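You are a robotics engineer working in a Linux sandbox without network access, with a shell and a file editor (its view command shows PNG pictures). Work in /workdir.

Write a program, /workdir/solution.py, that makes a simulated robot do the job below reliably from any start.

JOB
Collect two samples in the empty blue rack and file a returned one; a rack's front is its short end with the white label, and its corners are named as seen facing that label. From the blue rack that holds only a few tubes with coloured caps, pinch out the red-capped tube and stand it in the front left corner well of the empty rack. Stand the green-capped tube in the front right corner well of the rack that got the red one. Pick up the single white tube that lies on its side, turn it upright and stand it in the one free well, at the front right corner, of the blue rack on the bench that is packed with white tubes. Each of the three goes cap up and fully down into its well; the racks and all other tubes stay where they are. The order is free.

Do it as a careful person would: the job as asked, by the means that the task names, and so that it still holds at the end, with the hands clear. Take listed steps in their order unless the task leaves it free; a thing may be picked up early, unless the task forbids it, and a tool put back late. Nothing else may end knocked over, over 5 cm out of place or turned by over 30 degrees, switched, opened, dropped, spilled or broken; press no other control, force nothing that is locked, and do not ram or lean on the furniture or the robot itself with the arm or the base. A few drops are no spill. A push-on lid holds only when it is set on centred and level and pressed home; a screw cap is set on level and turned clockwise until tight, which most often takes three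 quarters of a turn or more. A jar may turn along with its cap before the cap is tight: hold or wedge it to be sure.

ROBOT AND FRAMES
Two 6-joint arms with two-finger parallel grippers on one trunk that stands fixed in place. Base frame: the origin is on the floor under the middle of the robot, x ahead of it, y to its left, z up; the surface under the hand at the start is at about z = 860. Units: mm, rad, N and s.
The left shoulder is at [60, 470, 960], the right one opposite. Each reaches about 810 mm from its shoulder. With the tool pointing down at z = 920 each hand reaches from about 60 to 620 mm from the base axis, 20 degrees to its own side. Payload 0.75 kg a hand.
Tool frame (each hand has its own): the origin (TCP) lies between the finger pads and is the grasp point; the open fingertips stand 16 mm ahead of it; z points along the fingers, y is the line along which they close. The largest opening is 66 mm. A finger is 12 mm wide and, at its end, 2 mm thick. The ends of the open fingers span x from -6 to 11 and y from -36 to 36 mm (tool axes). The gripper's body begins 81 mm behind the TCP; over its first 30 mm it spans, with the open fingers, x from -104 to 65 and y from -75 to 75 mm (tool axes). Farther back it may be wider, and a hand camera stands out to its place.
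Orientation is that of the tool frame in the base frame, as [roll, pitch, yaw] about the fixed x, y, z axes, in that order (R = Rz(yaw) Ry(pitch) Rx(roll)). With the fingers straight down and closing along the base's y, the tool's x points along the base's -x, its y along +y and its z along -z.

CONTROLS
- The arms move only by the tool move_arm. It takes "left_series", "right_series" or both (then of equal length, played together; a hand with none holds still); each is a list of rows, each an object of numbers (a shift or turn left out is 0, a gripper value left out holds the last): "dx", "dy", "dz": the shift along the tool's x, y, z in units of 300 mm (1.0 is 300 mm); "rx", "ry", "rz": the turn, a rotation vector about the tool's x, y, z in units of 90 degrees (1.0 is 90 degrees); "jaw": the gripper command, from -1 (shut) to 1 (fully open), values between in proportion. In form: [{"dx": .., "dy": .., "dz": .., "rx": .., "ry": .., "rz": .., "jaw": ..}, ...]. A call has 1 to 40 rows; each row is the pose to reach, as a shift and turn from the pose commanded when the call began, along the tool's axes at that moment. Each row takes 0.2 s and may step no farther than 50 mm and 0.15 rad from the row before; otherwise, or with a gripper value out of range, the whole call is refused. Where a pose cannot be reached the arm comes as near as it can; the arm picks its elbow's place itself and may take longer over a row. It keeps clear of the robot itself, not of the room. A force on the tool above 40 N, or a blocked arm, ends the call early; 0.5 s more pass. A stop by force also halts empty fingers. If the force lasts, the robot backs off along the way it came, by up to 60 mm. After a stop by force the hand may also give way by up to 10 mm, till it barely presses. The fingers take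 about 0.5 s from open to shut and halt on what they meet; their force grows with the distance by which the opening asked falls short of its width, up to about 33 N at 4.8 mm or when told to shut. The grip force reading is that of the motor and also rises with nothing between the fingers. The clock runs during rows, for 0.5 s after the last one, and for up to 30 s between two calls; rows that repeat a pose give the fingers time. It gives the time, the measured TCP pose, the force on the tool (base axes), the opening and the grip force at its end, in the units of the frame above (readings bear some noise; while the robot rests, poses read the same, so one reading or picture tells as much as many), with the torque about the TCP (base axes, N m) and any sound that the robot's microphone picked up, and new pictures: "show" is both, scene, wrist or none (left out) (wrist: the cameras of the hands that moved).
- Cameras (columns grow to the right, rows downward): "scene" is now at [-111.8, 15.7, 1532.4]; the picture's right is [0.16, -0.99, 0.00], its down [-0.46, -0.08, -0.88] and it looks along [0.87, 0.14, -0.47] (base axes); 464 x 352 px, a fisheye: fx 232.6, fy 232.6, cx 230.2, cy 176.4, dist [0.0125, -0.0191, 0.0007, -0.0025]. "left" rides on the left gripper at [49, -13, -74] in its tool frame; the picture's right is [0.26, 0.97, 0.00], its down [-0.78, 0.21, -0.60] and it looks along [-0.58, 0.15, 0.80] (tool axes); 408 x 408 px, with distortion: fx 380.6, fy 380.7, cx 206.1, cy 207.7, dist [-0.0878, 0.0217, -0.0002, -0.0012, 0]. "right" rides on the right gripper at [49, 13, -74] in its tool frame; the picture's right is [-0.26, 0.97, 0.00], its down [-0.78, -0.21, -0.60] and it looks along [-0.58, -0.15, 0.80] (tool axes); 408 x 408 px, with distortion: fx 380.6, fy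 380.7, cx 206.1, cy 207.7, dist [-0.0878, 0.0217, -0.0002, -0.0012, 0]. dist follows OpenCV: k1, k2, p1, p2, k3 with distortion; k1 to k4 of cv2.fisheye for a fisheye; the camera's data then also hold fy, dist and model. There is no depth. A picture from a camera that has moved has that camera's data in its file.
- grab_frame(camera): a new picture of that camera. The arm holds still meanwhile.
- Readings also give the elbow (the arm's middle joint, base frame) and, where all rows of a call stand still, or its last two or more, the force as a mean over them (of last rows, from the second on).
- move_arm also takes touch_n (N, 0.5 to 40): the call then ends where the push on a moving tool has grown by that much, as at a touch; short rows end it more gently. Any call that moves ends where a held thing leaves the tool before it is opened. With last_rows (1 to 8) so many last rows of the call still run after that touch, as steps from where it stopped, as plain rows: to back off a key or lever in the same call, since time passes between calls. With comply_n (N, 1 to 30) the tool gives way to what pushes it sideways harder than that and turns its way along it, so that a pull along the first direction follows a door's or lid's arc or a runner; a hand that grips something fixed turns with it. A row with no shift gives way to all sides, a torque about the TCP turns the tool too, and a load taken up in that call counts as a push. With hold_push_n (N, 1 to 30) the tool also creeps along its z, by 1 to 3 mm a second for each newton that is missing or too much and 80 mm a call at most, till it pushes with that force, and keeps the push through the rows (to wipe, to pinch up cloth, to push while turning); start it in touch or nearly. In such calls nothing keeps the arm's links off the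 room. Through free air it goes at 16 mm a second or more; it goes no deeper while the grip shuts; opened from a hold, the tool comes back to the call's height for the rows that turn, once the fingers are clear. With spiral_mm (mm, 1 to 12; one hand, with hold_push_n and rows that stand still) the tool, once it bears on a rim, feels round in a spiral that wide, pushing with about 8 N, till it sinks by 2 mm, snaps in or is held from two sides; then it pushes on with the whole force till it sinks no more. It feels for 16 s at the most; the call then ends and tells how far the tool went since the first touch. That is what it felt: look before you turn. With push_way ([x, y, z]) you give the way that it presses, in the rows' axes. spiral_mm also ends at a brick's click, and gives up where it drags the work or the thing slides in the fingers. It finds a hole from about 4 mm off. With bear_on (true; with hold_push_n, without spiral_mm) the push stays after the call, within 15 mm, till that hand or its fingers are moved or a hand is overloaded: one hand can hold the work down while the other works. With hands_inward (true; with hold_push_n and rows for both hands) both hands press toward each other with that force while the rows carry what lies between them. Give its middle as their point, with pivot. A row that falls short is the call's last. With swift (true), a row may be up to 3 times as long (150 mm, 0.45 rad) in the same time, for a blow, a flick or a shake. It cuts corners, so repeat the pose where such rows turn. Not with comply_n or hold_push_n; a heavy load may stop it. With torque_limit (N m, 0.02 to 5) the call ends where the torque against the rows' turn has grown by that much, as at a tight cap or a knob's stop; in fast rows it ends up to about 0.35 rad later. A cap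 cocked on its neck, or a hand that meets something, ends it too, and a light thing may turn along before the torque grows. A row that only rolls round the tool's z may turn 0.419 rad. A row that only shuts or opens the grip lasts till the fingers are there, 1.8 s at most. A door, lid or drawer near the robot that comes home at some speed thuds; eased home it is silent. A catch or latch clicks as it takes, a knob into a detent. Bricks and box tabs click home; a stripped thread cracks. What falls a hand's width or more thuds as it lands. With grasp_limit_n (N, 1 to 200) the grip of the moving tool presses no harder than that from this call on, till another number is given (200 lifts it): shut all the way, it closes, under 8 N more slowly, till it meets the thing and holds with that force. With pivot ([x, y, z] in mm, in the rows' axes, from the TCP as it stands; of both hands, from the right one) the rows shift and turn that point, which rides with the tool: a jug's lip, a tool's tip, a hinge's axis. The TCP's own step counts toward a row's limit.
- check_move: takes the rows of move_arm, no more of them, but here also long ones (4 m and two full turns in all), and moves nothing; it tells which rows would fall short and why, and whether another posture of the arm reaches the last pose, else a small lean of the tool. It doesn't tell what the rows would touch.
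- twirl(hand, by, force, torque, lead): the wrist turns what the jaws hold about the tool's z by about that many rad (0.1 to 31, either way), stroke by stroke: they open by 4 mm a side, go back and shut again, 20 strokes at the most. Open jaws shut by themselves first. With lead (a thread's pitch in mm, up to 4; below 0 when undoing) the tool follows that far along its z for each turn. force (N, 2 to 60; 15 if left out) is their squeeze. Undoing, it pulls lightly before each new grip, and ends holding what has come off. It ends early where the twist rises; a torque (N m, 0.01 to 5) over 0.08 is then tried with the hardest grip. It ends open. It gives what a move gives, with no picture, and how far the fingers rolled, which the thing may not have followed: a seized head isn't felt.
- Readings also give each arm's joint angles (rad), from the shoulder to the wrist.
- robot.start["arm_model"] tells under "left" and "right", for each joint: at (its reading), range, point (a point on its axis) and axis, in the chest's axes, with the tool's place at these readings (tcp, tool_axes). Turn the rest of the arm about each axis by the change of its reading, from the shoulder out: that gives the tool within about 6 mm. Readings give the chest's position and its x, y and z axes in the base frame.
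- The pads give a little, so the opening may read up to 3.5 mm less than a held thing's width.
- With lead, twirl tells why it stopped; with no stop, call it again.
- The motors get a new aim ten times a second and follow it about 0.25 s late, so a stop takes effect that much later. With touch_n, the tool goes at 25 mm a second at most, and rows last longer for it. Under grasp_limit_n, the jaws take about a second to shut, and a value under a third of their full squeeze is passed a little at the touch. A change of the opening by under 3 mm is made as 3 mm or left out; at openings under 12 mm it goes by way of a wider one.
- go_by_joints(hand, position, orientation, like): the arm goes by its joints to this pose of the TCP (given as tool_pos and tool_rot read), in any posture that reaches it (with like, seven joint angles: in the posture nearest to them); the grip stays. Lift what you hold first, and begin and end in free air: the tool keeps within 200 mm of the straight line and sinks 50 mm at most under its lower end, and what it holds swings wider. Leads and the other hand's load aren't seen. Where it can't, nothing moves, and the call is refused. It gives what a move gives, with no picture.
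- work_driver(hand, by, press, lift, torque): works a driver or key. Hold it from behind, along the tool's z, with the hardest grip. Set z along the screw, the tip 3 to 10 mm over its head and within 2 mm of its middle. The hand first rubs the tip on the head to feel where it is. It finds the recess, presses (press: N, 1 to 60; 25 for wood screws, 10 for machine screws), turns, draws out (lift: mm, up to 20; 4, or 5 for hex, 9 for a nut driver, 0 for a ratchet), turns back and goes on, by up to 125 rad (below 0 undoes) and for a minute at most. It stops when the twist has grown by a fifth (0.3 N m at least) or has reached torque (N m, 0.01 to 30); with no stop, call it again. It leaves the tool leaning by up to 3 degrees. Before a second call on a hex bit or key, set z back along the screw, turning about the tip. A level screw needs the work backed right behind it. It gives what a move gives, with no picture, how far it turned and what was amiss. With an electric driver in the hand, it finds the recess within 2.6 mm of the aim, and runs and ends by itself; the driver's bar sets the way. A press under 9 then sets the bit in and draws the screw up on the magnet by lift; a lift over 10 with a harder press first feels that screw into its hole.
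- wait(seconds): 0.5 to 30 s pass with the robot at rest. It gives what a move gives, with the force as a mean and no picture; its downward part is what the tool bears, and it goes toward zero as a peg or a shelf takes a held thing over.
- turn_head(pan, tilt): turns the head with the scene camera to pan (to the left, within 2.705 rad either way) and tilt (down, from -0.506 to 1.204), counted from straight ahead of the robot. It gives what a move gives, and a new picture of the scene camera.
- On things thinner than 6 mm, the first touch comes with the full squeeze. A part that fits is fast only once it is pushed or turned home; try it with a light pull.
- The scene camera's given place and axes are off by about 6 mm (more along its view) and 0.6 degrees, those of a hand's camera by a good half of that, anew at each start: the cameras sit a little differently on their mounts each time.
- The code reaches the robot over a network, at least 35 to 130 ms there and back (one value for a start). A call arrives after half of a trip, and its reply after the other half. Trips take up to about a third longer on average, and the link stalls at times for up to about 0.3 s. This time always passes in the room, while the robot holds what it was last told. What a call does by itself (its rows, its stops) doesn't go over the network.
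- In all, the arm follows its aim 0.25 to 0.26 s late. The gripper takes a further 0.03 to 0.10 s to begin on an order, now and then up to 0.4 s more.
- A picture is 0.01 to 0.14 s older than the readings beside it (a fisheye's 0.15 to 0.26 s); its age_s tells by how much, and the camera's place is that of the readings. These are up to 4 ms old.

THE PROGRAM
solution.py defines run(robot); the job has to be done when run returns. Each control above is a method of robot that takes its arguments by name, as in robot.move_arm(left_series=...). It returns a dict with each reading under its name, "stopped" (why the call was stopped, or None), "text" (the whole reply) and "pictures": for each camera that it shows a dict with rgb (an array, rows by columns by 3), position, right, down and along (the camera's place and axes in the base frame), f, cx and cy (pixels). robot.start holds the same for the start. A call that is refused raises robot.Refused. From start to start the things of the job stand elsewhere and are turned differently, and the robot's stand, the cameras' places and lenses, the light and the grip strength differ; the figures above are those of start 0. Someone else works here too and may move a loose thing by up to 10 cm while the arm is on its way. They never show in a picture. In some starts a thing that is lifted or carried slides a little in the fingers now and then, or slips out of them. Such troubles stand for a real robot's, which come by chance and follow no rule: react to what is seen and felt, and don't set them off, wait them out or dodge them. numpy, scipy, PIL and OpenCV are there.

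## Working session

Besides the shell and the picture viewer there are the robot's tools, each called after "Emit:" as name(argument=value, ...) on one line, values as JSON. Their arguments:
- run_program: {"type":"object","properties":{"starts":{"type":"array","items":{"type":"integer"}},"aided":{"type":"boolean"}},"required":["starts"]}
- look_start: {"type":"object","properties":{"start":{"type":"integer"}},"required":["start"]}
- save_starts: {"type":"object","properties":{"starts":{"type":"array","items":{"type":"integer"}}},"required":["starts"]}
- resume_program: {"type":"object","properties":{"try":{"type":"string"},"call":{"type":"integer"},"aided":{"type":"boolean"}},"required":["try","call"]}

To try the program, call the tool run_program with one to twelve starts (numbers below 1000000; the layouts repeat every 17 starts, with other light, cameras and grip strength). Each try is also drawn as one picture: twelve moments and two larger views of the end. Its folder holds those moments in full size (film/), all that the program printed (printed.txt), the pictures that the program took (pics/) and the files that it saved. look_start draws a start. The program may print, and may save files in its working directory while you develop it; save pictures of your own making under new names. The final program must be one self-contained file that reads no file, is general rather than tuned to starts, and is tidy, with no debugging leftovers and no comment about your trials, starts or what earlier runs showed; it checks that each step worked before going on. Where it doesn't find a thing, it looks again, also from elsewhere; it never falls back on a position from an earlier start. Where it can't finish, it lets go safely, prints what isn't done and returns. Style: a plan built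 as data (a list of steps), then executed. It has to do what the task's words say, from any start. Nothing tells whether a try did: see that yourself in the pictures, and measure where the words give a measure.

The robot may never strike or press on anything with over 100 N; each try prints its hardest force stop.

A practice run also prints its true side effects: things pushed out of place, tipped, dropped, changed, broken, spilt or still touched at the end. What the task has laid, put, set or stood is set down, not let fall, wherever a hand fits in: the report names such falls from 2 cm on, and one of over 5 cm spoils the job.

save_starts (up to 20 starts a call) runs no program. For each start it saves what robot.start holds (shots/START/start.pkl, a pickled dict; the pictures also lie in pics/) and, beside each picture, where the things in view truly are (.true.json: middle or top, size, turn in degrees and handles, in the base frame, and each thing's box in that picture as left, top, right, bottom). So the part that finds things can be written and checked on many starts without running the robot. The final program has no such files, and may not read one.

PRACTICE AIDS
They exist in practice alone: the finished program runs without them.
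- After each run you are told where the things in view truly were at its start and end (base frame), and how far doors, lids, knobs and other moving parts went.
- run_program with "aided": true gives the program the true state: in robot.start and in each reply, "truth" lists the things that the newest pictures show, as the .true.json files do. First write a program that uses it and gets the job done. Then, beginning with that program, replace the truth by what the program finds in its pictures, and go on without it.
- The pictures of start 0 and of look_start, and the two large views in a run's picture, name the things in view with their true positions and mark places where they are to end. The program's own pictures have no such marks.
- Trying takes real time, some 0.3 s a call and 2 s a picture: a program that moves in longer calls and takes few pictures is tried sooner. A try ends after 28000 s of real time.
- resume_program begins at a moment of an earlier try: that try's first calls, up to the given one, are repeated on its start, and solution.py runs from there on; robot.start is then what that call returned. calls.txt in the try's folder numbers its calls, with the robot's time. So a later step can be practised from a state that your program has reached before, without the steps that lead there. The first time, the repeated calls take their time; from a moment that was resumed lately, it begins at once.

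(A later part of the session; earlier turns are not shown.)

```bash
cd /workdir && cat src/f_hands.py src/g_job.py dev/dbg.py dev/lg.sh dev/v.py
```

```text
# ---------------------------------------------------------------- handling tubes

LOWER_PART, UPPER_PART, WHOLE = (0, 28), (22, TUBE_LENGTH), (0, TUBE_LENGTH)
CAP_GRIP, HANDOVER_GRIP, BODY_GRIP = 9.0, 7.0, 13.0
AZIMUTHS = np.arange(36) * np.pi / 18
PINCH_BALLS = np.array([(x, side * (PINCH_OPENING / 2 + y), z, radius) for side in (-1, 1)
                        for x, y, z, radius in ((4, 1, 12, 5), (3, 3, 2, 8), (1, 5, -10, 12))])


class Crew(Scout):
    """Picks tubes up, passes them from hand to hand and stands them in wells."""

    def crowding(self, tool, rack, well):
        """How near the open fingers come to the other tubes of a rack."""
        caps = [(*carry(self.map.frame(rack), well_centre(each, CAP_Z - 4)), 5.0) for each in rack.caps if each != well]
        fingers = np.c_[carry(tool, PINCH_BALLS[:, :3]), PINCH_BALLS[:, 3]]
        return shortfall(gap(fingers, np.array(caps)), 3, 2) if caps else 0.0

    def standing_pose(self, arm, held, rack, well):
        """The best tool pose for a tube that is held like this and stands in a well, and its cost."""
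        foot = carry(self.map.frame(rack), well_centre(well, -WELL_DEPTH))
        tools = [level(*foot, yaw) @ inverse(held) for yaw in AZIMUTHS]
        inward = unit(self.centre(rack) - foot)
        costs = [arm.strain(tool) + arm.strain(shifted(tool, UP * 60)) + self.crowding(tool, rack, well)
                 + 0.3 * (1 + tool[:3, 0] @ inward) for tool in tools]
        return min(costs), tools[int(np.argmin(costs))]

    def vantage(self, rack, well, tool):
        """A point at travel height from which a hand that is turned like this sees much of the rack."""
        ahead = toward(heading(-tool[:3, 0]))
        centre, point = self.centre(rack), carry(self.map.frame(rack), well_centre(well))
        point = point - 20 * ahead if rack.packed or (centre - point) @ ahead > 25 else centre - 35 * ahead
        return point + UP * (TRAVEL_Z - RACK_Z)

    # ------------------------------------------------------------ picking up

    def pick_standing(self, colour, rack, well, goal):
        """Pinches a tube out of its well, with a grip that also suits the well it is to go to."""
        options = []
        for arm, lean in product(self.arms, LEANS[1:]):
            held = inverse(placed(leaning(0, lean), FINGERTIP, UP * (TUBE_LENGTH - CAP_GRIP)))
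            cost, tool = self.standing_pose(arm, held, rack, well)
            options.append((cost + self.standing_pose(arm, held, *goal)[0] + 2 * (lean - 0.2) ** 2, arm, tool[:3, :3]))
        _, arm, rotation = min(options, key=lambda option: option[0])

        self.go(arm, placed(rotation, FINGERTIP, self.vantage(rack, well, rotation) + UP * 15), PINCH_OPENING)
        _, frame = self.track(arm, rack, self.map.frame(rack))
        if frame is None:
            raise Trouble("the rack is not where it was")
        arm.sweep(placed(rotation, FINGERTIP, carry(frame, well_centre(well, CAP_Z + 22))))
        self.lower(arm, FINGERTIP, carry(frame, well_centre(well, CAP_Z)), (17, 12))
        picture, closer = self.track(arm, rack, frame)
        frame = frame if closer is None else closer
        if cap_colour(Sighting(picture, inverse(frame) @ arm.camera(picture), 0), well) != colour:
            raise Trouble(f"the {colour} cap is not where it was")
        if not self.lower(arm, FINGERTIP, carry(frame, well_centre(well, CAP_Z)), (6, 1, -4, 2 - CAP_GRIP, -CAP_GRIP)):
            raise Trouble("the fingers met something on their way down")
        arm.grip(frame @ pose(None, well_centre(well, -WELL_DEPTH)))
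        del rack.caps[well]
        self.map.loosen(rack.slot, [1, 1, 0.02])
        bottom = carry(arm.tool(), arm.held[:3, 3])
        for height in (7, 15, WELL_DEPTH + 2):
            arm.creep(arm.held[:3, 3], bottom + UP * height)
        self.rise(arm)

    def lower(self, arm, point, goal, heights, way=UP):
        """Brings a point of the tool through these heights over the goal. Tells whether nothing held it up."""
        for height in heights:
            if arm.creep(point, goal + way * height) @ way > 2.5 and arm.creep(point, goal + way * height) @ way > 2.5:
                return False
        return True

    def lying_pose(self, arm, tube):
        """The best tool pose for taking a lying tube by its lower body, and its cost."""
        options = []
        for half_turn, lean, bank in product((0, np.pi), LEANS[:4], np.linspace(-0.24, 0.24, 7)):
            rotation = leaning(heading(tube[:3, 2]), lean) @ turn([bank, 0, half_turn])
            depth = max(1.5, 3.0 - abs(bank) * PINCH_OPENING / 2)
            tool = placed(rotation, FINGERTIP, on_axis(tube, BODY_GRIP) - UP * depth)
            options.append((arm.strain(tool) + 0.3 * half_turn + 3 * (lean - 0.13) ** 2 + 20 * bank ** 2, tool))
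        return min(options, key=lambda option: option[0])

    def pick_lying(self, arm, tube):
        _, tool = self.lying_pose(arm, tube)
        self.go(arm, shifted(tool, UP * (TRAVEL_Z - carry(tool, FINGERTIP)[2])), PINCH_OPENING)
        for height in (45, 18):
            arm.shift(carry(tool, FINGERTIP) + UP * height - carry(arm.tool(), FINGERTIP))
            picture = arm.picture()
            trace = trace_tube(picture, arm.camera(picture), tube, WHOLE)
            if trace.quality < 0.55:
                raise Trouble("the lying tube is not where it was")
            moved, _ = locate_tube([trace], [0.2], tube, on_axis(tube, 21), np.array([3, 3, 0.3, 0.01, 0.01, 0.1]))
            tool, tube = shifted(tool, on_axis(moved, BODY_GRIP) - on_axis(tube, BODY_GRIP)), moved
        if not self.lower(arm, FINGERTIP, carry(tool, FINGERTIP), (11, 6, 2.5, 0)):
            raise Trouble("the fingers met something on their way down")
        arm.grip(tube)
        self.rise(arm)

    def lay_down(self, arm):
        """Sets the held tube down on a free spot of the bench that both arms reach."""
        spots = [np.array([x, y, BENCH_Z]) for x in range(280, 481, 20) for y in range(-140, 141, 20)]
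        spot = min(spots, key=lambda spot: max(apart(each.chain.shoulder, spot) for each in self.arms) / 50
                   + shortfall(self.map.clearance(spot), 45, 10))
        tube = arm.tool() @ arm.held
        upright = tube[2, 2] > 0.7
        point = on_axis(arm.held, 0 if upright else 21)
        poses = [level(*spot, yaw) if upright else lying_frame(spot + UP * TUBE_RADIUS, yaw) @ level(0, 0, 0, roll)
                 for yaw, roll in product(AZIMUTHS[::3], AZIMUTHS)]
        tool = min((each @ inverse(arm.held) for each in poses), key=lambda tool: arm.strain(tool) + 30 * tool[2, 2])
        self.go(arm, shifted(tool, UP * (TRAVEL_Z - BENCH_Z)))
        arm.shift(-UP * (TRAVEL_Z - BENCH_Z - 18))
        self.lower(arm, point, carry(tool, point), (11, 6, 2.5, 0.5))
        arm.release()
        self.rise(arm)
        return spot

    # ------------------------------------------------------------ from hand to hand

    def meeting(self, giver, taker, take):
        """Tool poses of both arms in which the taker holds the giver's tube as take says."""
        start = carry(giver.tool(), FINGERTIP)

        def poses(values):
            tube = pose(turn(UP * values[3]) @ turn([0, values[4], 0]), values[:3] * 100)
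            return tube @ level(0, 0, 0, values[5]) @ inverse(giver.held), tube @ level(0, 0, 0, values[6]) @ inverse(take)

        def cost(values):
            giving, taking = poses(values)
            stand_off = shifted(taking, -taking[:3, 2] * 60)
            bulks = giver.bulk(giving, False), taker.bulk(taking, False)
            lowest = min(values[2] * 100, *((bulk[:, 2] - bulk[:, 3]).min() for bulk in bulks))
            return (giver.strain(giving) + taker.strain(taking) + taker.strain(stand_off) + shortfall(gap(*bulks), 45, 10)
                    + shortfall(lowest, TRAVEL_Z + 10, 10) + shortfall(self.map.clearance(values[:3] * 100), 40, 40)
                    + (np.linalg.norm(values[:3] * 100 - start) / 200) ** 2)

        middle = np.r_[start[0], np.clip(start[1], -130, 130), TRAVEL_Z + 30] / 100
        seeds = [np.r_[middle, heading(taker.chain.shoulder - middle * 100) + swing, 0.9, rolls]
                 for swing in (-0.4, 0.4) for rolls in product(AZIMUTHS[::6], repeat=2)]
        fits = [minimize(cost, seed, method="BFGS", options=dict(maxiter=25)) for seed in sorted(seeds, key=cost)[:3]]
        return poses(min(fits, key=lambda fit: fit.fun).x)

    def hand_over(self, giver, taker):
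        """The taker takes the tube by its cap, so that it can hold it upright."""
        take = inverse(placed(leaning(0, 0.15), FINGERTIP, UP * (TUBE_LENGTH - HANDOVER_GRIP)))
        giving, taking = self.meeting(giver, taker, take)
        self.park(taker)
        self.go(giver, giving)
        tube = giver.tool() @ giver.held
        taking = shifted(taking, carry(tube, carry(inverse(take), FINGERTIP)) - carry(taking, FINGERTIP))
        self.go(taker, shifted(taking, tube[:3, 2] * 110), PINCH_OPENING + 6)
        traces = []
        for height, aside in ((40, 25), (40, -25), (22, 0)):
            taker.sweep(shifted(taking, tube[:3, 2] * height + taking[:3, 1] * aside))
            picture = taker.picture()
            traces.append(trace_tube(picture, taker.camera(picture), tube, UPPER_PART, 8))
        traces = [trace for trace in traces if trace.quality > 0.6]
        giver.play([giver.command])
        if not traces:
            raise Trouble("the tube was not seen in the other hand")
        tube, _ = locate_tube(traces, [0.4] * len(traces), tube, on_axis(tube, BODY_GRIP), np.array([2, 2, 2, 0.08, 0.08, 0.08]))
        self.lower(taker, FINGERTIP, on_axis(tube, TUBE_LENGTH - HANDOVER_GRIP), (15, 10, 6, 3, 0), tube[:3, 2])
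        try:
            taker.grip(tube)
            giver.release()
            giver.shift(-giver.tool()[:3, 2] * 50)
        finally:
            if taker.held is None:
                taker.shift(tube[:3, 2] * 60)
        self.park(giver)

    # ------------------------------------------------------------ standing a tube in a well

    def post_spotter(self, arm, rack, well, swing):
        """Sets the other hand's camera to watch the well from the side, and gives its sighting of the rack."""
        spotter = self.other(arm)
        target = carry(self.map.frame(rack), 0.6 * well_centre(well) + UP * 10)
        across = heading(-arm.tool()[:3, 0]) + np.pi / 2
        bearing = spotter.bearing(target) + 0.6 * wrapped(2 * (across - spotter.bearing(target))) / 2 + swing
        distance = np.clip(apart(spotter.chain.shoulder, target) - 400, 260, 340)
        sighting = self.sight(spotter, rack, self.look(spotter, target, distance, bearing, 0.4))
        if sighting is None or not rack.front_known:
            raise Trouble("the rack is not where it was")
        return sighting

    def gauge(self, arm, rack, frame, watch, afresh):
        """Measures the held tube with its own camera and with the spotter's, whose last sighting is watch: afresh, or
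        only to confirm the last measurement. Gives the rack's frame as the holding hand sees it."""
        watch = track_rack(self.other(arm).picture(), watch.camera, rack.packed, (3, 3, 3, 0.01, 0.01, 0.01))
        if watch is None or watch.marks < 20 or whole_wells_off(watch, rack.packed):
            raise Trouble("the rack has been moved")
        picture, closer = self.track(arm, rack, frame)
        frame = frame if closer is None else closer
        guess = inverse(frame) @ arm.tool() @ arm.held
        views = [(picture, inverse(frame) @ arm.camera(picture), 0.5 if closer is None else 0.2)]
        if afresh or not rack.packed:
            views.append((watch.picture, watch.camera, 0.3))
        traces = [(trace_tube(seen, camera, guess, LOWER_PART, 8 if afresh else 4, 0.3), slack) for seen, camera, slack in views]
        traces = [(trace, slack) for trace, slack in traces if trace.quality > 0.6]
        if afresh and len(traces) < 2:
            raise Trouble("the tube was not seen clearly in the fingers")
        spread = np.array([4, 4, 5, 0.15, 0.15, 0.15]) if afresh else np.array([0.4, 0.4, 0.5, 0.01, 0.01, 0.01])
        tube, misfit = locate_tube(*zip(*traces), guess, on_axis(guess, 20), spread) if traces else (guess, 0)
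        if misfit > 4.5:
            raise Trouble("the cameras disagree about the tube" if afresh else "the tube has slid in the fingers")
        arm.held = inverse(arm.tool()) @ frame @ tube
        return frame

    def insert(self, arm, rack, well, swing):
        """Stands the held tube in a well and lets go."""
        _, tool = self.standing_pose(arm, arm.held, rack, well)
        self.go(arm, placed(tool[:3, :3], arm.held[:3, 3], self.vantage(rack, well, tool)))
        watch = self.post_spotter(arm, rack, well, swing)
        frame = self.gauge(arm, rack, self.map.frame(rack), watch, True)
        foot, mouth = arm.held[:3, 3], carry(frame, well_centre(well))
        upright = turn(np.cross(arm.tool()[:3, :3] @ arm.held[:3, 2], frame[:3, 2])) @ arm.tool()[:3, :3]
        arm.sweep(placed(upright, foot, mouth + UP * (CAP_Z + 14)))
        if not self.lower(arm, foot, mouth, (CAP_Z + 9, CAP_Z + 5, CAP_Z + 2, 16, 11, 7) if rack.packed else (20, 13, 7)):
            raise Trouble("the tube met something on its way down")
        frame = self.gauge(arm, rack, frame, watch, False)
        self.map.loosen(rack.slot, [1.5, 1.5, 0.03])
        if not self.plunge(arm, carry(frame, well_centre(well)), rack.packed):
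            raise Trouble("the tube landed on the well's rim")
        arm.release()
        self.rise(arm)

    def plunge(self, arm, mouth, packed):
        """Lines the tube's foot up with the well's mouth and lowers it as far as the fingers can go."""
        foot = arm.held[:3, 3]
        for height in (5, 3.5, 2, 7, 5, 3.5, 2, 7, 5, 3.5, 2):
            if np.linalg.norm(arm.creep(foot, mouth + UP * height)[:2]) < 0.5 and height < 4:
                break
        arm.creep(foot, mouth - UP * 2)
        if arm.creep(foot, mouth - UP * 5)[2] > 2.2:
            return False
        fingers_above_foot = (arm.tool()[:3, :3] @ (FINGERTIP - foot))[2]
        depth = min(WELL_DEPTH - 1, fingers_above_foot - 2.5 - CAP_Z * packed)
        self.lower(arm, foot, mouth, np.linspace(-5, -depth, int(depth / 5) + 1)[1:])
        return True

    def seating(self, colour, rack, well):
        """How much too high the tube stands in the well; None if no such cap is seen there."""
        target = carry(self.map.frame(rack), 0.5 * well_centre(well))
        arm = self.nearest_arm(target)
        for swing in (0, 0.6, -0.6):
            sighting = self.sight(arm, rack, self.look(arm, target, 200, arm.bearing(target) + swing, 0.0))
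            excess = sighting and cap_excess(sighting, well)
            if excess is not None and (rack.packed or excess > 2.5 or cap_colour(sighting, well) == colour):
                return excess
        return None

    def press_home(self, rack, well):
        """Pushes a tube that stands too high down with the shut fingertips."""
        arm = self.nearest_arm(carry(self.map.frame(rack), well_centre(well)))
        _, tool = self.standing_pose(arm, inverse(placed(leaning(0, 0.1), FINGERTIP, UP * TUBE_LENGTH)), rack, well)
        self.go(arm, shifted(tool, UP * 35), 0)
        _, frame = self.track(arm, rack, self.map.frame(rack))
        frame = self.map.frame(rack) if frame is None else frame
        self.lower(arm, FINGERTIP, carry(frame, well_centre(well, CAP_Z)), (24, 18, 13, 9, 6, 3, 0.5))
        self.rise(arm)


# ---------------------------------------------------------------- the job

class Job(Crew):

    def holder(self):
        return next((arm for arm in self.arms if arm.held is not None), None)

    def fetch(self, colour, rack, well, near):
        """Gets the tube with this cap colour into a hand, by its cap, from wherever it stands or lies."""
        for looks in (0, 8, 45):
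            tube = self.find_lying(colour, near, looks)
            if tube is not None:
                return self.fetch_lying(tube, rack, well)
            for each in self.racks.values():
                if looks and not each.packed:
                    self.refind(each)
                for place, name in each.caps.items():
                    if name == colour:
                        return self.pick_standing(colour, each, place, (rack, well))
        raise Trouble(f"no tube with a {colour} cap was found")

    def fetch_lying(self, tube, rack, well):
        upright = inverse(placed(leaning(0, 0.15), FINGERTIP, UP * (TUBE_LENGTH - HANDOVER_GRIP)))
        costs = {arm: self.lying_pose(arm, tube)[0] + self.standing_pose(self.other(arm), upright, rack, well)[0]
                 for arm in self.arms}
        giver = min(costs, key=costs.get)
        if costs[giver] > 8:
            arm = self.nearest_arm(on_axis(tube, 21))
            self.pick_lying(arm, tube)
            self.lay_down(arm)
            raise Trouble("the tube had to be laid within reach of both arms first")
        self.pick_lying(giver, tube)
        self.hand_over(giver, self.other(giver))

    def file_tube(self, colour, role, well):
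        """Stands the tube with this cap colour fully down in a well, and tries again when something goes wrong."""
        rack, near = self.racks[role], BENCH_MIDDLE
        for attempt in range(8):
            try:
                if self.holder() is None:
                    self.fetch(colour, rack, well, near)
                self.insert(self.holder(), rack, well, 0.4 * (attempt + 1) % 1.2 - 0.4)
                if self.seating(colour, rack, well) is not None:
                    rack.caps[well] = colour
                    return
            except Trouble as trouble:
                print(f"{colour} tube: {trouble}")
                if attempt > 2: raise
        raise Trouble("too many attempts failed")

    def clear_hands(self):
        for arm in self.arms:
            if arm.held is not None:
                self.lay_down(arm)
            self.park(arm)


@dataclass
class Step:
    title: str
    action: object
    arguments: tuple = ()


PLAN = [
    Step("calibrate the hand cameras", Job.calibrate),
    Step("find the three racks", Job.find_racks),
    Step("stand the red-capped tube in the empty rack's front left well", Job.file_tube, ("red", "empty", FRONT_LEFT)),
    Step("stand the green-capped tube in its front right well", Job.file_tube, ("green", "empty", FRONT_RIGHT)),
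    Step("stand the lying white tube in the packed rack's free well", Job.file_tube, ("white", "packed", FRONT_RIGHT)),
    Step("take the hands clear", Job.clear_hands),
]


def run(robot):
    job = Job(robot)
    for step in PLAN:
        step.action(job, *step.arguments)


# ===== DEBUG (not part of the final program)
import pickle, time, functools, traceback
np.set_printoptions(suppress=True,precision=1,linewidth=200)
PICS=[]; LOG=[]; DEPTH=[0]; NOW=[0.0]; STACK=[]; TRUTH={}; CALLS=[0]
def log(*a): LOG.append('%6.1f #%d '%(NOW[0],CALLS[0])+'  '*len(STACK)+' '.join(str(x) for x in a))
def brief(x):
    if isinstance(x,Arm): return x.side
    if isinstance(x,Rack): return 'rack%d%s'%((x.slot.start-24)//3,'P'*x.packed)
    if isinstance(x,Picture): return 'pic%d'%x.index
    if isinstance(x,Sighting): return 'S(%s n%d m%.1f)'%(brief(x.picture),x.marks,x.margin)
    if isinstance(x,Trace): return 'T(%s q%.2f)'%(brief(x.picture),x.quality)
    if isinstance(x,np.ndarray) and x.shape==(4,4): return 'P(%s z%s)'%(x[:3,3],np.array2string(x[:3,2],precision=2))
    if isinstance(x,(tuple,list)): return '('+','.join(brief(y) for y in x)+')'
    if isinstance(x,(float,np.floating)): return '%.2f'%x
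    if isinstance(x,Scout): return ''
    return str(x).replace('\n','')
def spy(owner,name,enter=True,args=True):
    f=getattr(owner,name) if owner else globals()[name]
    @functools.wraps(f)
    def g(*a,**k):
        head=name+(brief(a) if args else '')
        if enter: log(head); STACK.append(name)
        try: r=f(*a,**k)
        except Exception as e:
            if enter: STACK.pop()
            log(name,'RAISED',repr(e)); raise
        if enter: STACK.pop()
        if r is not None or not enter: log((name if enter else head),'->',brief(r))
        return r
    if owner: setattr(owner,name,g)
    else: globals()[name]=g
for n in 'calibrate study find_racks refind inspect find_lying pick_standing pick_lying lay_down hand_over post_spotter gauge insert plunge seating press_home fetch file_tube clear_hands'.split():
    if hasattr(Job,n): spy(Job,n)
for n in 'sight track park meeting'.split(): spy(Job,n,False)
spy(None,'fit_mount',False,False); spy(None,'label_vote',False); spy(None,'locate_tube',False,False); spy(None,'cap_excess',False)
_picture=Arm.picture
def picture(self):
    p=_picture(self); p.index=len(PICS); d=dict(p.__dict__); d['rgb']=d['rgb'].astype(np.uint8); d.pop('grey')
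    PICS.append(dict(tag=(STACK or ['-'])[-1],side=self.side,pic=d,mount=self.mount,tool=self.tool(),held=self.held,traces=[],racks=[],truth=[t for t in TRUTH.get('t',[]) if t['name']!='sample tube'])); return p
Arm.picture=picture
_trace=trace_tube
def trace_tube(picture,camera,tube,span,*a):
    r=_trace(picture,camera,tube,span,*a); PICS[picture.index]['traces'].append(dict(camera=camera,tube=tube,span=span,args=a,heights=r.heights,pixels=r.pixels,quality=r.quality))
    if STACK[-1] in ('gauge','hand_over','pick_lying'): log('trace',brief(r),'shift px',r.pixels[0]-picture.project(camera,on_axis(tube,r.heights[0])))
    return r
_track=track_rack
def track_rack(picture,camera,packed,*a):
    r=_track(picture,camera,packed,*a); PICS[picture.index]['racks'].append(dict(prior=camera,camera=r and r.camera,packed=packed,marks=r and r.marks))
    if not a or a[0] is not ANYWHERE: log('track_rack',brief(r),r and difference(r.camera,camera,np.zeros(3))*[1,1,1,1e3,1e3,1e3])
    return r
_creep=Arm.creep
def creep(self,point,goal,*a):
    r=_creep(self,point,goal,*a); log('creep z%.1f'%goal[2],r,'F',np.round(self.last[self.side+'_wrist_force'])); return r
Arm.creep=creep
_surprise=Map.surprise
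def surprise(self,arm,rack,s):
    r=_surprise(self,arm,rack,s); PICS[s.picture.index]['surprise']=r
    if r>3: log('surprise %.1f'%r,arm.side,brief(rack),self.compare(arm,rack,s,self.state)[0]*[1,1,1,1e3,1e3,1e3])
    return r
Map.surprise=surprise
_grip=Arm.grip
def grip(self,tube):
    try: _grip(self,tube)
    finally: log('grip',self.opening,self.last[self.side+'_gripper_force'],brief(self.held),'joints',np.array2string(self.joints,precision=2))
Arm.grip=grip
class Proxy:
    def __init__(s,r): s.r=r; s.start=r.start
    def __getattr__(s,n):
        f=getattr(s.r,n)
        def g(*a,**k):
            r=f(*a,**k); CALLS[0]+=1; TRUTH['t']=r.get('truth',[]); NOW[0]=r.get('time_s',NOW[0])
            if r.get('stopped'): log('STOPPED',r['stopped'],'|',r['text'][:300].replace('\n',' '))
            for line in r.get('text','').split('\n'):
                if 'sound' in line.lower() or 'heard' in line.lower(): log('TEXT',line)
            return r
        return g
_run=run
def run(robot):
    try: _run(Proxy(robot))
    except Exception: LOG.append(traceback.format_exc()); print(traceback.format_exc()[-400:])
    finally:
        open('log.txt','w').write('\n'.join(LOG)+'\n'); pickle.dump(PICS,open('pics.pkl','wb'))
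#!/bin/bash
# lg.sh RUN from-pattern lines
grep -v '^ *File\|~~\|label_vote\|park(\|  track(\|rewatch(' /workdir/runs/$1*/log.txt | sed -n "/$2/,\$p" | cut -c1-${4:-150} | head -${3:-80}
# usage: v.py RUN cols scale idx [t]   (t: crops of the traces)
import sys; A=sys.argv[1:]; sys.argv=sys.argv[:1]
exec(open('/workdir/dev/pk.py').read())
def loadrun(run):
    d=glob.glob(f'/workdir/runs/{run}*')[0] if '_' not in run or not os.path.isdir('/workdir/runs/'+run) else '/workdir/runs/'+run
    L=pickle.load(open(d+'/pics.pkl','rb'))
    for l in L: l['p']=unpack(l['pic'])
    return L
if A:
    L=loadrun(A[0]); ims=[];lab=[]
    for i in eval('np.r_['+A[3].replace('N',str(len(L)))+']'):
        l=L[i]; p=l['p']; a=bgr(p,0.8)
        if len(A)>4:
            for t in l['traces'][-2:]:
                ims.append(show_trace(Trace(p,t['camera'],t['heights'],t['pixels'],t['quality']),t['tube'],t['span'])); lab.append(f"{i} {l['tag'][:8]} {t['quality']:.2f}")
            continue
        for r in l['racks']:
            if r['camera'] is not None: draw_rack(a,p,r['camera'],h=19*r['packed'])
            else: draw_rack(a,p,r['prior'],(255,0,255),h=19*r['packed'])
        for t in l['traces']:
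            for q in t['pixels']: cv2.circle(a,tuple(np.round(q).astype(int)),2,(0,0,255),-1)
        ims.append(a[::-1,::-1]); lab.append(f"{i} {l['side'][0]} {l['tag']}")
    mont(ims,'/workdir/dev/m.png',int(A[1]),float(A[2]),lab)
```

```bash
cd /workdir && dev/lg.sh 017 'pick_lying(' 400 170 | grep -v 'locate_tube' | head -70; ls runs/017*; cat runs/017*/printed.txt | head -40
```

```text
 305.7 #249   pick_lying(,left,P([366.  196.  860.6] z[-0.01 -1.    0.02]))
 308.8 #252     trace T(pic64 q0.88) shift px [ 1.4 -1.1]
 310.2 #254     trace T(pic65 q0.96) shift px [-1.5  3.4]
 311.5 #255     creep z868.9 [ 1.   0.3 -0.4] F [ 4. -2.  8.]
 312.5 #256     creep z863.9 [ 0.7  0.7 -0.7] F [ 4. -4.  7.]
 313.2 #257     creep z860.4 [0.6 0.5 0.8] F [ 4. -2.  7.]
 314.0 #258     creep z857.9 [0.9 0.5 2.9] F [ 8. -3. 16.]
 314.7 #259     creep z857.9 [1.1 0.4 2.9] F [ 5. -0. 21.]
 314.7 #259   pick_lying RAISED Trouble('the fingers met something on their way down')
 314.7 #259 fetch RAISED Trouble('the fingers met something on their way down')
 314.7 #259 fetch(,white,rack2P,(7,0),[400.   0. 860.])
 314.7 #259   find_lying(,white,[400.   0. 860.],0)
 314.7 #259   find_lying(,white,[400.   0. 860.],8)
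 321.6 #264     inspect(,right,P([503.  -25.2 888.8] z[-0.87  0.5   0.  ]))
 341.5 #275     inspect(,left,P([364.3 157.2 863.8] z[0. 1. 0.]))
 347.3 #279     inspect -> (P([366.  196.1 860.6] z[-0.01 -1.    0.03]),white)
 347.3 #279   find_lying -> P([366.  196.1 860.6] z[-0.01 -1.    0.03])
 347.3 #279   pick_lying(,left,P([366.  196.1 860.6] z[-0.01 -1.    0.03]))
 350.4 #282     trace T(pic75 q0.88) shift px [ 0.7 -0.6]
 351.8 #284     trace T(pic76 q0.96) shift px [-0.3  2.7]
 353.1 #285     creep z869.0 [-0.3  0.5 -0.7] F [ 3. -3.  6.]
 354.0 #286     creep z864.0 [-0.2  0.2  0.4] F [ 2. -2.  6.]
 354.8 #287     creep z860.5 [0.3 0.2 0.3] F [ 2. -2. 10.]
 355.5 #288     creep z858.0 [0.8 0.2 2.7] F [ 2. -2. 16.]
 356.3 #289     creep z858.0 [ 0.7 -0.   2.9] F [ 5. -2. 21.]
 356.3 #289   pick_lying RAISED Trouble('the fingers met something on their way down')
 356.3 #289 fetch RAISED Trouble('the fingers met something on their way down')
 356.3 #289 fetch(,white,rack2P,(7,0),[400.   0. 860.])
 356.3 #289   find_lying(,white,[400.   0. 860.],0)
 356.3 #289   find_lying(,white,[400.   0. 860.],8)
 363.1 #294     inspect(,right,P([502.7 -25.6 888.8] z[-0.87  0.5   0.  ]))
 382.8 #305     inspect(,left,P([364.1 157.2 863.8] z[0. 1. 0.]))
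 388.8 #309     inspect -> (P([366.4 195.8 859.6] z[-0.01 -1.    0.03]),white)
 388.8 #309   find_lying -> P([366.4 195.8 859.6] z[-0.01 -1.    0.03])
 388.8 #309   pick_lying(,left,P([366.4 195.8 859.6] z[-0.01 -1.    0.03]))
 391.9 #312     trace T(pic86 q0.86) shift px [-0.2 -1.4]
 393.3 #314     trace T(pic87 q0.92) shift px [-0.2  3.8]
 394.6 #315     creep z867.9 [ 0.4  0.4 -0.6] F [ 2. -3.  6.]
 395.6 #316     creep z862.9 [-0.   0.8 -0.2] F [ 3. -2.  7.]
 396.3 #317     creep z859.4 [0.5 0.4 1.5] F [ 3. -1. 12.]
 397.3 #318     creep z856.9 [1.  0.4 4. ] F [ 7. -1. 20.]
 398.2 #319     creep z856.9 [1.2 0.3 3.9] F [ 2.  2. 27.]
 398.2 #319   pick_lying RAISED Trouble('the fingers met something on their way down')
 398.2 #319 fetch RAISED Trouble('the fingers met something on their way down')
 398.2 #319 fetch(,white,rack2P,(7,0),[400.   0. 860.])
 398.2 #319   find_lying(,white,[400.   0. 860.],0)
 398.2 #319   find_lying(,white,[400.   0. 860.],8)
 405.0 #324     inspect(,right,P([503.6 -25.7 888.8] z[-0.87  0.5   0.  ]))
calls.txt
film
film.png
log.txt
pics
pics.pkl
printed.txt
solution.py
red tube: the tube landed on the well's rim
red tube: the tube landed on the well's rim
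red tube: the tube landed on the well's rim
green tube: the tube landed on the well's rim
white tube: the fingers met something on their way down
white tube: the fingers met something on their way down
white tube: the fingers met something on their way down
white tube: the fingers met something on their way down
~~~~~~~~~~~^^^^^^^^^^^^^^^^^^
  File "solution.py", line 1522, in fetch_lying
    self.pick_lying(giver, tube)
    ~~~~~~~~~~~~~~~^^^^^^^^^^^^^
  File "solution.py", line 1593, in g
    try: r=f(*a,**k)
           ~^^^^^^^^
  File "solution.py", line 1324, in pick_lying
    raise Trouble("the fingers met something on their way down")
<run_path>.Trouble: the fingers met something on their way down
```

```bash
cd /workdir && dev/lg.sh 017 'pick_standing(' 400 170 | grep -v 'locate_tube' | head -150
```

```text
  71.8 #44   pick_standing(,red,rack1,(0,0),(rack0,(0,0)))
  75.5 #46     track_rack S(pic19 n54 m0.0) [ 0.  -0.3  0.5 -2.5 -1.1  1.2]
  77.6 #48     creep z920.4 [-0.6  0.4 -0.4] F [-14.  17.  -2.]
  78.7 #49     creep z915.4 [ 0.5  0.2 -0.5] F [ 5. -6.  6.]
  78.7 #50     track_rack S(pic20 n49 m0.0) [ 0.1  0.1  0.  -0.  -0.8  0.3]
  80.0 #51     creep z909.4 [ 0.5 -0.1  0.7] F [ 5. -5.  6.]
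  81.0 #52     creep z904.4 [ 0.4 -0.2  0.4] F [ 4. -4.  6.]
  82.0 #53     creep z899.4 [-0.1  0.3  0.2] F [ 5. -3.  6.]
  82.7 #54     creep z896.4 [-0.8  0.1 -1.1] F [1. 1. 5.]
  83.7 #55     creep z894.4 [ 1.2 -1.3  1. ] F [-15.  16.  -2.]
  85.0 #56     grip 7.0 21.9 P([22.7  0.  44.7] z[-0.49 -0.   -0.87]) joints [-0.83  0.78  1.09  0.09  0.78 -0.23]
  86.4 #57     creep z868.4 [-0.7  1.3 -1.9] F [-11.  13.  -6.]
  87.8 #58     creep z876.4 [-0.1 -0.3  0.4] F [-8. 11. -6.]
  89.3 #59     creep z886.4 [ 1.2 -1.4  2.3] F [-8.  7. -7.]
  90.9 #60 insert(,left,rack0,(0,0),0.00)
  93.5 #61   post_spotter(,left,rack0,(0,0),0.00)
  97.0 #63     sight(,right,rack0,pic21) -> S(pic21 n77 m12.6)
  97.0 #63   post_spotter -> S(pic21 n77 m12.6)
  97.0 #63   gauge(,left,rack0,P([341.8  12.  885. ] z[0. 0. 1.]),S(pic21 n77 m12.6),True)
  97.0 #64     track_rack S(pic22 n77 m0.0) [ 1.   0.1  0.5 -0.8  0.   1.6]
  97.0 #65     track_rack S(pic23 n56 m0.0) [ 0.   2.   0.6  2.  -1.   1.3]
  97.0 #65     trace T(pic23 q0.77) shift px [-0.7  2.6]
  97.0 #65     trace T(pic22 q0.94) shift px [0.  1.3]
  97.0 #65   gauge -> P([343.7  12.7 884.4] z[-0.  0.  1.])
 101.5 #67   creep z904.5 [ 0.3 -0.2  0.7] F [ 3. -4.  6.]
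 102.5 #68   creep z897.5 [-0.8 -0.5  0.2] F [ 4. -3.  6.]
 103.5 #69   creep z891.5 [-1.3 -0.3  0.4] F [ 3. -4.  6.]
 103.5 #69   gauge(,left,rack0,P([343.7  12.7 884.4] z[-0.  0.  1.]),S(pic21 n77 m12.6),False)
 103.5 #70     track_rack S(pic24 n77 m0.0) [ 2.5 -0.7  1.5 -2.7 -2.4  2.6]
 103.5 #71     track_rack S(pic25 n8 m0.0) [-0.6 -0.1  0.1  0.5 -0.   1.1]
 103.5 #71     trace T(pic25 q0.69) shift px [ 0.7 -2.3]
 103.5 #71     trace T(pic24 q1.00) shift px [0.  0.9]
 103.5 #71   gauge -> P([343.3  13.3 884.3] z[-0. -0.  1.])
 103.5 #71   plunge(,left,[401.1   3.3 884.4],False)
 104.5 #72     creep z889.4 [-0.6  0.1  0.9] F [ 4. -4.  6.]
 105.2 #73     creep z887.9 [ 0.8  0.3 -0.8] F [ 2. -3.  6.]
 106.0 #74     creep z886.4 [1.3 0.3 0.1] F [ 4. -4.  7.]
 107.1 #75     creep z891.4 [-0.3  0.2 -2.9] F [-14.  15.  -4.]
 107.9 #76     creep z889.4 [-0.1 -0.1  0.1] F [-15.  16.  -3.]
 108.9 #77     creep z887.9 [-0.2  0.2 -1.7] F [ 7. -5.  4.]
 109.8 #78     creep z882.4 [ 0.6 -2.4  2.4] F [ 10. -10.  12.]
 110.8 #79     creep z879.4 [ 0.5 -3.4  5.1] F [ 6. -7. 11.]
 110.8 #79   plunge -> False
 110.8 #79 insert RAISED Trouble("the tube landed on the well's rim")
 110.8 #79 insert(,left,rack0,(0,0),0.40)
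 113.7 #81   post_spotter(,left,rack0,(0,0),0.40)
 115.1 #83     sight(,right,rack0,pic26) -> S(pic26 n77 m14.6)
 115.1 #83   post_spotter -> S(pic26 n77 m14.6)
 115.1 #83   gauge(,left,rack0,P([340.9  13.8 885. ] z[0. 0. 1.]),S(pic26 n77 m14.6),True)
 115.1 #84     track_rack S(pic27 n77 m0.0) [ 0.5 -0.1  0.4  0.5 -2.1  1.2]
 115.1 #85     track_rack S(pic28 n56 m0.0) [-0.5  1.7  0.7  2.3 -1.2  3. ]
 115.1 #85     trace T(pic28 q0.83) shift px [2.  1.4]
 115.1 #85     trace T(pic27 q0.89) shift px [ 0.1 -1.5]
 115.1 #85   gauge -> P([342.3  15.  884.3] z[-0.  0.  1.])
 119.8 #87   creep z904.5 [1.4 0.8 1.3] F [ 5. -4.  7.]
 120.9 #88   creep z897.5 [-0.3 -0.9 -1.1] F [ 4. -4.  6.]
 121.9 #89   creep z891.5 [-0.7 -0.3  0.7] F [ 4. -4.  8.]
 121.9 #89   gauge(,left,rack0,P([342.3  15.  884.3] z[-0.  0.  1.]),S(pic26 n77 m14.6),False)
 121.9 #90     track_rack S(pic29 n77 m0.0) [ 0.7 -1.   1.1 -0.1 -2.9  0.4]
 121.9 #91     track_rack S(pic30 n8 m0.0) [-0.4  0.3  0.   0.5 -0.   0.1]
 121.9 #91     trace T(pic30 q0.54) shift px [-3.6 10.1]
 121.9 #91     trace T(pic29 q1.00) shift px [0.2 2. ]
 121.9 #91   gauge -> P([342.4  15.4 884.3] z[-0. -0.  1.])
 121.9 #91   plunge(,left,[400.3   6.  884.5],False)
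 122.9 #92     creep z889.5 [-0.9  0.4 -0.2] F [ 5. -4.  7.]
 123.9 #93     creep z888.0 [-0.1  0.8 -0.1] F [-16.  16.  -4.]
 124.7 #94     creep z886.5 [0.8 0.2 0.4] F [-15.  17.  -3.]
 125.6 #95     creep z891.5 [ 0.2  0.9 -3.8] F [-12.  13.  -5.]
 126.4 #96     creep z889.5 [0.7 0.4 0.2] F [-13.  14.  -4.]
 127.3 #97     creep z888.0 [ 0.8 -0.2 -0.4] F [ 8. -7.  5.]
 128.1 #98     creep z886.5 [-1.3 -1.5 -0.3] F [ 8. -7.  4.]
 129.3 #99     creep z891.5 [ 0.3 -0.  -0.5] F [-14.  13.  -5.]
 130.4 #100     creep z889.5 [-0.   1.3 -3.7] F [ 10. -10.   3.]
 131.2 #101     creep z888.0 [ 0.3  0.7 -0.6] F [-13.  14.  -4.]
 132.2 #102     creep z886.5 [-0.8 -1.4  1.7] F [-14.  15.  -2.]
 133.3 #103     creep z882.5 [ 1.  -2.7  3. ] F [ 12. -12.  10.]
 134.1 #104     creep z879.5 [ 0.5 -2.3  5.8] F [ 14. -15.  11.]
 134.1 #104   plunge -> False
 134.1 #104 insert RAISED Trouble("the tube landed on the well's rim")
 134.1 #104 insert(,left,rack0,(0,0),-0.40)
 137.0 #106   post_spotter(,left,rack0,(0,0),-0.40)
 138.4 #108     sight(,right,rack0,pic31) -> S(pic31 n77 m11.4)
 138.4 #108   post_spotter -> S(pic31 n77 m11.4)
 138.4 #108   gauge(,left,rack0,P([339.7  16.  885. ] z[0. 0. 1.]),S(pic31 n77 m11.4),True)
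 138.4 #109     track_rack S(pic32 n77 m0.0) [ 0.1  0.2  0.  -1.2  0.6  0.5]
 138.4 #110     track_rack S(pic33 n52 m0.0) [-0.3  1.6  0.7  2.3 -1.2  1.4]
 138.4 #110     trace T(pic33 q0.91) shift px [-1.2  0.6]
 138.4 #110     trace T(pic32 q0.97) shift px [-2.5 -0.4]
 138.4 #110   gauge -> P([341.   16.9 884.3] z[-0.  0.  1.])
 142.9 #112   creep z904.5 [0.3 0.4 0.2] F [ 4. -3.  7.]
 143.9 #113   creep z897.5 [-0.4  0.5  0.5] F [ 4. -3.  7.]
 144.8 #114   creep z891.5 [-0.4 -1.  -0.4] F [ 4. -3.  7.]
 144.8 #114   gauge(,left,rack0,P([341.   16.9 884.3] z[-0.  0.  1.]),S(pic31 n77 m11.4),False)
 144.8 #115     track_rack S(pic34 n77 m0.0) [ 0.1  0.8  0.1 -1.5  0.9  0.9]
 144.8 #116     track_rack S(pic35 n9 m0.0) [-0.4  0.1 -0.2 -1.3  0.5  1.5]
 144.8 #116     trace T(pic35 q0.69) shift px [-0.8  1.6]
 144.8 #116     trace T(pic34 q1.00) shift px [-0.9  1.3]
 144.8 #116   gauge -> P([341.   17.2 884.5] z[-0.  0.  1.])
 144.8 #116   plunge(,left,[399.1   9.3 884.6],False)
 145.9 #117     creep z889.6 [-0.4 -1.5  1.6] F [-4.  4.  2.]
 146.8 #118     creep z888.1 [-0.6 -0.9  2.5] F [ 3. -5.  7.]
 147.8 #119     creep z886.6 [ 0.5  0.6 -0.1] F [ 4. -5.  7.]
 149.1 #120     creep z891.6 [ 3.  -2.9  2.1] F [-15.  16.  -4.]
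 150.3 #121     creep z889.6 [ 1.2 -1.1 -4.4] F [ 15. -15.   8.]
 151.1 #122     creep z888.1 [ 0.4 -0.4 -3. ] F [ 16. -16.   7.]
 151.8 #123     creep z886.6 [-1.3  1.3 -1.4] F [ 16. -17.   5.]
 152.8 #124     creep z891.6 [-0.4  0.3 -1.1] F [-17.  16.  -4.]
 153.5 #125     creep z889.6 [ 0.5 -0.6  1.2] F [-16.  16.  -3.]
 154.5 #126     creep z888.1 [-1.1  1.4 -0.6] F [  9. -10.   4.]
 155.5 #127     creep z886.6 [-0.7  1.1  0. ] F [-15.  16.  -2.]
 156.4 #128     creep z882.6 [ 1.2 -1.1  2.6] F [-13.  16.   1.]
 157.4 #129     creep z879.6 [ 1.9 -2.9  5.7] F [ 14. -15.  10.]
 157.4 #129   plunge -> False
 157.4 #129 insert RAISED Trouble("the tube landed on the well's rim")
 157.4 #129 insert(,left,rack0,(0,0),0.00)
 160.3 #131   post_spotter(,left,rack0,(0,0),0.00)
 161.8 #133     sight(,right,rack0,pic36) -> S(pic36 n77 m11.5)
 161.8 #133   post_spotter -> S(pic36 n77 m11.5)
 161.8 #133   gauge(,left,rack0,P([339.9  16.1 885. ] z[0. 0. 1.]),S(pic36 n77 m11.5),True)
 161.8 #134     track_rack S(pic37 n77 m0.0) [ 0.4 -0.5  0.5 -2.6  0.7 -0.3]
 161.8 #135     track_rack S(pic38 n67 m0.0) [ 0.2  0.9  0.5  2.5 -2.9 -0.5]
 161.8 #135     trace T(pic38 q0.94) shift px [-1.6 -3.4]
 161.8 #135     trace T(pic37 q1.00) shift px [ 0.6 -1.4]
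 161.8 #135   gauge -> P([340.8  16.3 884.5] z[-0.  0.  1.])
 166.4 #137   creep z904.7 [0.6 0.8 1.5] F [ 3. -4.  7.]
 167.6 #138   creep z897.7 [ 0.3 -0.3  0.2] F [ 4. -3.  7.]
 168.5 #139   creep z891.7 [-0.3  0.3 -0.3] F [ 5. -4.  7.]
 168.5 #139   gauge(,left,rack0,P([340.8  16.3 884.5] z[-0.  0.  1.]),S(pic36 n77 m11.5),False)
 168.5 #140     track_rack S(pic39 n77 m0.0) [ 1.4 -1.2  1.4 -4.8 -0.3 -0.6]
 168.5 #141     track_rack S(pic40 n8 m0.0) [-0.1 -0.1  0.1  1.6  0.  -3.2]
 168.5 #141     trace T(pic40 q0.91) shift px [-0.2 -1.3]
 168.5 #141     trace T(pic39 q0.97) shift px [ 0.3 -0.1]
 168.5 #141   gauge -> P([340.6  16.4 884.4] z[-0.01  0.    1.  ])
 168.5 #141   plunge(,left,[398.8   8.5 884.7],False)
 169.5 #142     creep z889.7 [-0.6  0.1 -1. ] F [1. 1. 6.]
 170.5 #143     creep z888.2 [-0.9 -0.3  1.9] F [-13.  17.  -4.]
 171.5 #144     creep z886.7 [1.1 0.2 1.1] F [-14.  14.  -3.]
 172.6 #145     creep z891.7 [ 0.1  0.9 -2. ] F [-9. 12. -5.]
 173.6 #146     creep z889.7 [ 0.4 -0.4  1. ] F [-13.  17.  -2.]
 174.6 #147     creep z888.2 [-0.3 -0.1 -1.3] F [ 8. -8.  5.]
 175.7 #148     creep z882.7 [ 0.1 -0.7  1.3] F [ 5. -6.  6.]
 176.7 #149     creep z879.7 [0.7 0.1 0.3] F [ 4. -6.  7.]
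 177.6 #150     creep z875.4 [ 0.2  0.4 -0.4] F [ 5. -4.  6.]
 178.6 #151     creep z871.2 [-1.1  0.3 -0.7] F [ 4. -4.  7.]
 179.6 #152     creep z866.9 [-1.   0.2 -0.8] F [-15.  15.  -2.]
 180.3 #153     creep z862.7 [ 0.8 -0.7  1. ] F [-15.  15.  -2.]
 180.3 #153   plunge -> True
 184.3 #155 seating(,red,rack0,(0,0))
 191.4 #159   sight(,left,rack0,pic41) -> S(pic41 n70 m10.3)
 191.4 #159   cap_excess(S(pic41 n70 m10.3),(0,0)) -> 0.22
```

```bash
cd /workdir && cat dev/e10.py | head -40; cat dev/pk.py | head -40; cat runs/017*/calls.txt | tail -2; ls -la --time-style=full-iso runs/017* runs/018* | head -30
```

```text
import pickle
def run(robot):
    D=[]
    for side,pos,sw,lean in (('left',[396,6,985],0.0,0.5),('right',[330,-190,985],0.5,0.15)):
        a=Arm(robot,side); pos=np.array(pos,float); az=a.bearing(pos); rad,tan=toward(az),toward(az+np.pi/2)
        def rec(tag):
            r=a.last; D.append(dict(side=side,tag=tag,cmd=a.command,aim=a.chain.joints(a.command),q=a.joints,rd=a.reading,F=r[side+'_wrist_force'],T=r[side+'_wrist_torque'],t=r['time_s'],az=az))
        def step(d,tag,n=1):
            a.play([shifted(a.command,d*(k+1)/n) for k in range(n)]); rec(tag)
        def start():
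            a.sweep(pose(leaning(az+sw,lean),pos+UP*40)); rec('top'); step(-UP*25,'run',4)
        start()
        for k in range(14): step(-UP*2.5,'down')
        for k in range(4): a.last=robot.wait(seconds=1.0); a.read(a.last); rec('wait')
        for s,n in ((1,9),(-1,16),(1,14)):
            for k in range(n): step(tan*0.5*s,'tan')
        start()
        for k in range(8): step(-UP*5,'down5',2)
        for k in range(3): step(UP*0,'still')
        start()
        for k in range(14):
            j=a.chain.joints(a.command); j[1]+=0.005; a.play([a.chain.tool(j)]); rec('shoulder')
        a.sweep(pose(leaning(az,0.1),[330,380*np.sign(a.chain.shoulder[1]),1040]))
    pickle.dump(D,open('d.pkl','wb'))
exec(open('/workdir/dev/util.py').read())
def load(run):
    L=pickle.load(open(f'/workdir/runs/{run}/pics.pkl','rb'))
    for l in L:
        p=Picture.__new__(Picture); p.__dict__.update(l['pic']); l['p']=p
    return L
def dot(a,p,cam,P,col=(0,255,0),r=2):
    for q in p.project(cam,np.atleast_2d(P)): cv2.circle(a,tuple(np.round(q*8).astype(int)),r*8,col,1,cv2.LINE_AA,3)
if __name__=='__main__' and len(sys.argv)>1:
    L=load(sys.argv[1]); cols=int(sys.argv[2]); sc=float(sys.argv[3]); ims=[];lab=[]
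    idx=eval('np.r_['+sys.argv[4]+']') if len(sys.argv)>4 else range(len(L))
    for i in idx:
        l=L[i]; a=bgr(l['p'],0.8)
        if 'foot' in l: dot(a,l['p'],l['mount'],[l['foot'],l['foot']+42*l['axis']])
        if 'tube' in l: dot(a,l['p'],l['mount'],carry(l['tube'],[[0,0,0],[0,0,42]]))
        if 'cam' in l: draw_rack(a,l['p'],l['cam'])
        ims.append(a[::-1,::-1]); lab.append(f"{i} {l['tag']}")
    mont(ims,'/workdir/dev/m.png',cols,sc,lab)
def frame_of(foot,axis):
    return pose(turn(np.cross(UP,axis)/max(1e-9,np.linalg.norm(np.cross(UP,axis)))*np.arccos(axis[2])),foot)
def show_trace(tr,tube,span,size=200):
    p=tr.picture; px,_,_=tube_outline(p,tr.camera,tube,span); ref=p.project(tr.camera,on_axis(tube,tr.heights))@[1,1j]; got=tr.pixels@[1,1j]
    sp=(got[1]-got[0])/(ref[1]-ref[0]); z=(px.reshape(-1,2)@[1,1j]-ref[0])*sp+got[0]
    c=z.mean(); half=max(25,np.abs(z-c).max()*1.4); k=size/2/half
    Mx=np.array([[k,0,size/2-k*c.real],[0,k,size/2-k*c.imag]]); a=cv2.warpAffine(bgr(p,0.8),Mx,(size,size),flags=cv2.INTER_CUBIC)
    for w,col in [(v,(0,0,255)) for v in z]+[(v,(0,255,0)) for v in got]+[(ref[0],(255,0,255))]:
        cv2.circle(a,tuple(np.round((Mx@[w.real,w.imag,1])*8).astype(int)),8,col,-1,cv2.LINE_AA,3)
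    return a[::-1,::-1]
352 444.9 s move_arm
353 445.7 s move_arm
runs/017_start2:
total 51308
drwxr-xr-x  4 agent agent     4096 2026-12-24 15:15:29.026114435 +0000 .
drwxr-xr-x 26 agent agent     4096 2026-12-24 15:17:49.506119570 +0000 ..
-rw-r--r--  1 agent agent     7434 1970-01-01 00:00:00.000000000 +0000 calls.txt
drwxr-xr-x  2 agent agent     4096 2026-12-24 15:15:29.006114435 +0000 film
-rw-r--r--  1 agent agent  1405692 1970-01-01 00:00:00.000000000 +0000 film.png
-rw-r--r--  1 agent agent    73968 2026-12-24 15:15:09.459776938 +0000 log.txt
drwxr-xr-x  2 agent agent    12288 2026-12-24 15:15:05.773803268 +0000 pics
-rw-r--r--  1 agent agent 50928452 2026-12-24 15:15:09.482113721 +0000 pics.pkl
-rw-r--r--  1 agent agent      803 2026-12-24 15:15:09.458113720 +0000 printed.txt
-rw-r--r--  1 agent agent    83697 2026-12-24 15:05:00.561942622 +0000 solution.py

runs/018_start2:
total 1528
drwxr-xr-x  4 agent agent    4096 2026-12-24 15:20:17.242124969 +0000 .
drwxr-xr-x 26 agent agent    4096 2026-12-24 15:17:49.506119570 +0000 ..
-rw-r--r--  1 agent agent    3482 1970-01-01 00:00:00.000000000 +0000 calls.txt
-rw-r--r--  1 agent agent  102414 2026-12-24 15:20:06.748294139 +0000 d.pkl
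drwxr-xr-x  2 agent agent    4096 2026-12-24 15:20:17.230124969 +0000 film
-rw-r--r--  1 agent agent 1383141 1970-01-01 00:00:00.000000000 +0000 film.png
drwxr-xr-x  2 agent agent    4096 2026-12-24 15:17:49.816726730 +0000 pics
-rw-r--r--  1 agent agent       0 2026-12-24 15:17:49.798512852 +0000 printed.txt
-rw-r--r--  1 agent agent   49759 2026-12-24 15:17:49.512045839 +0000 solution.py
```

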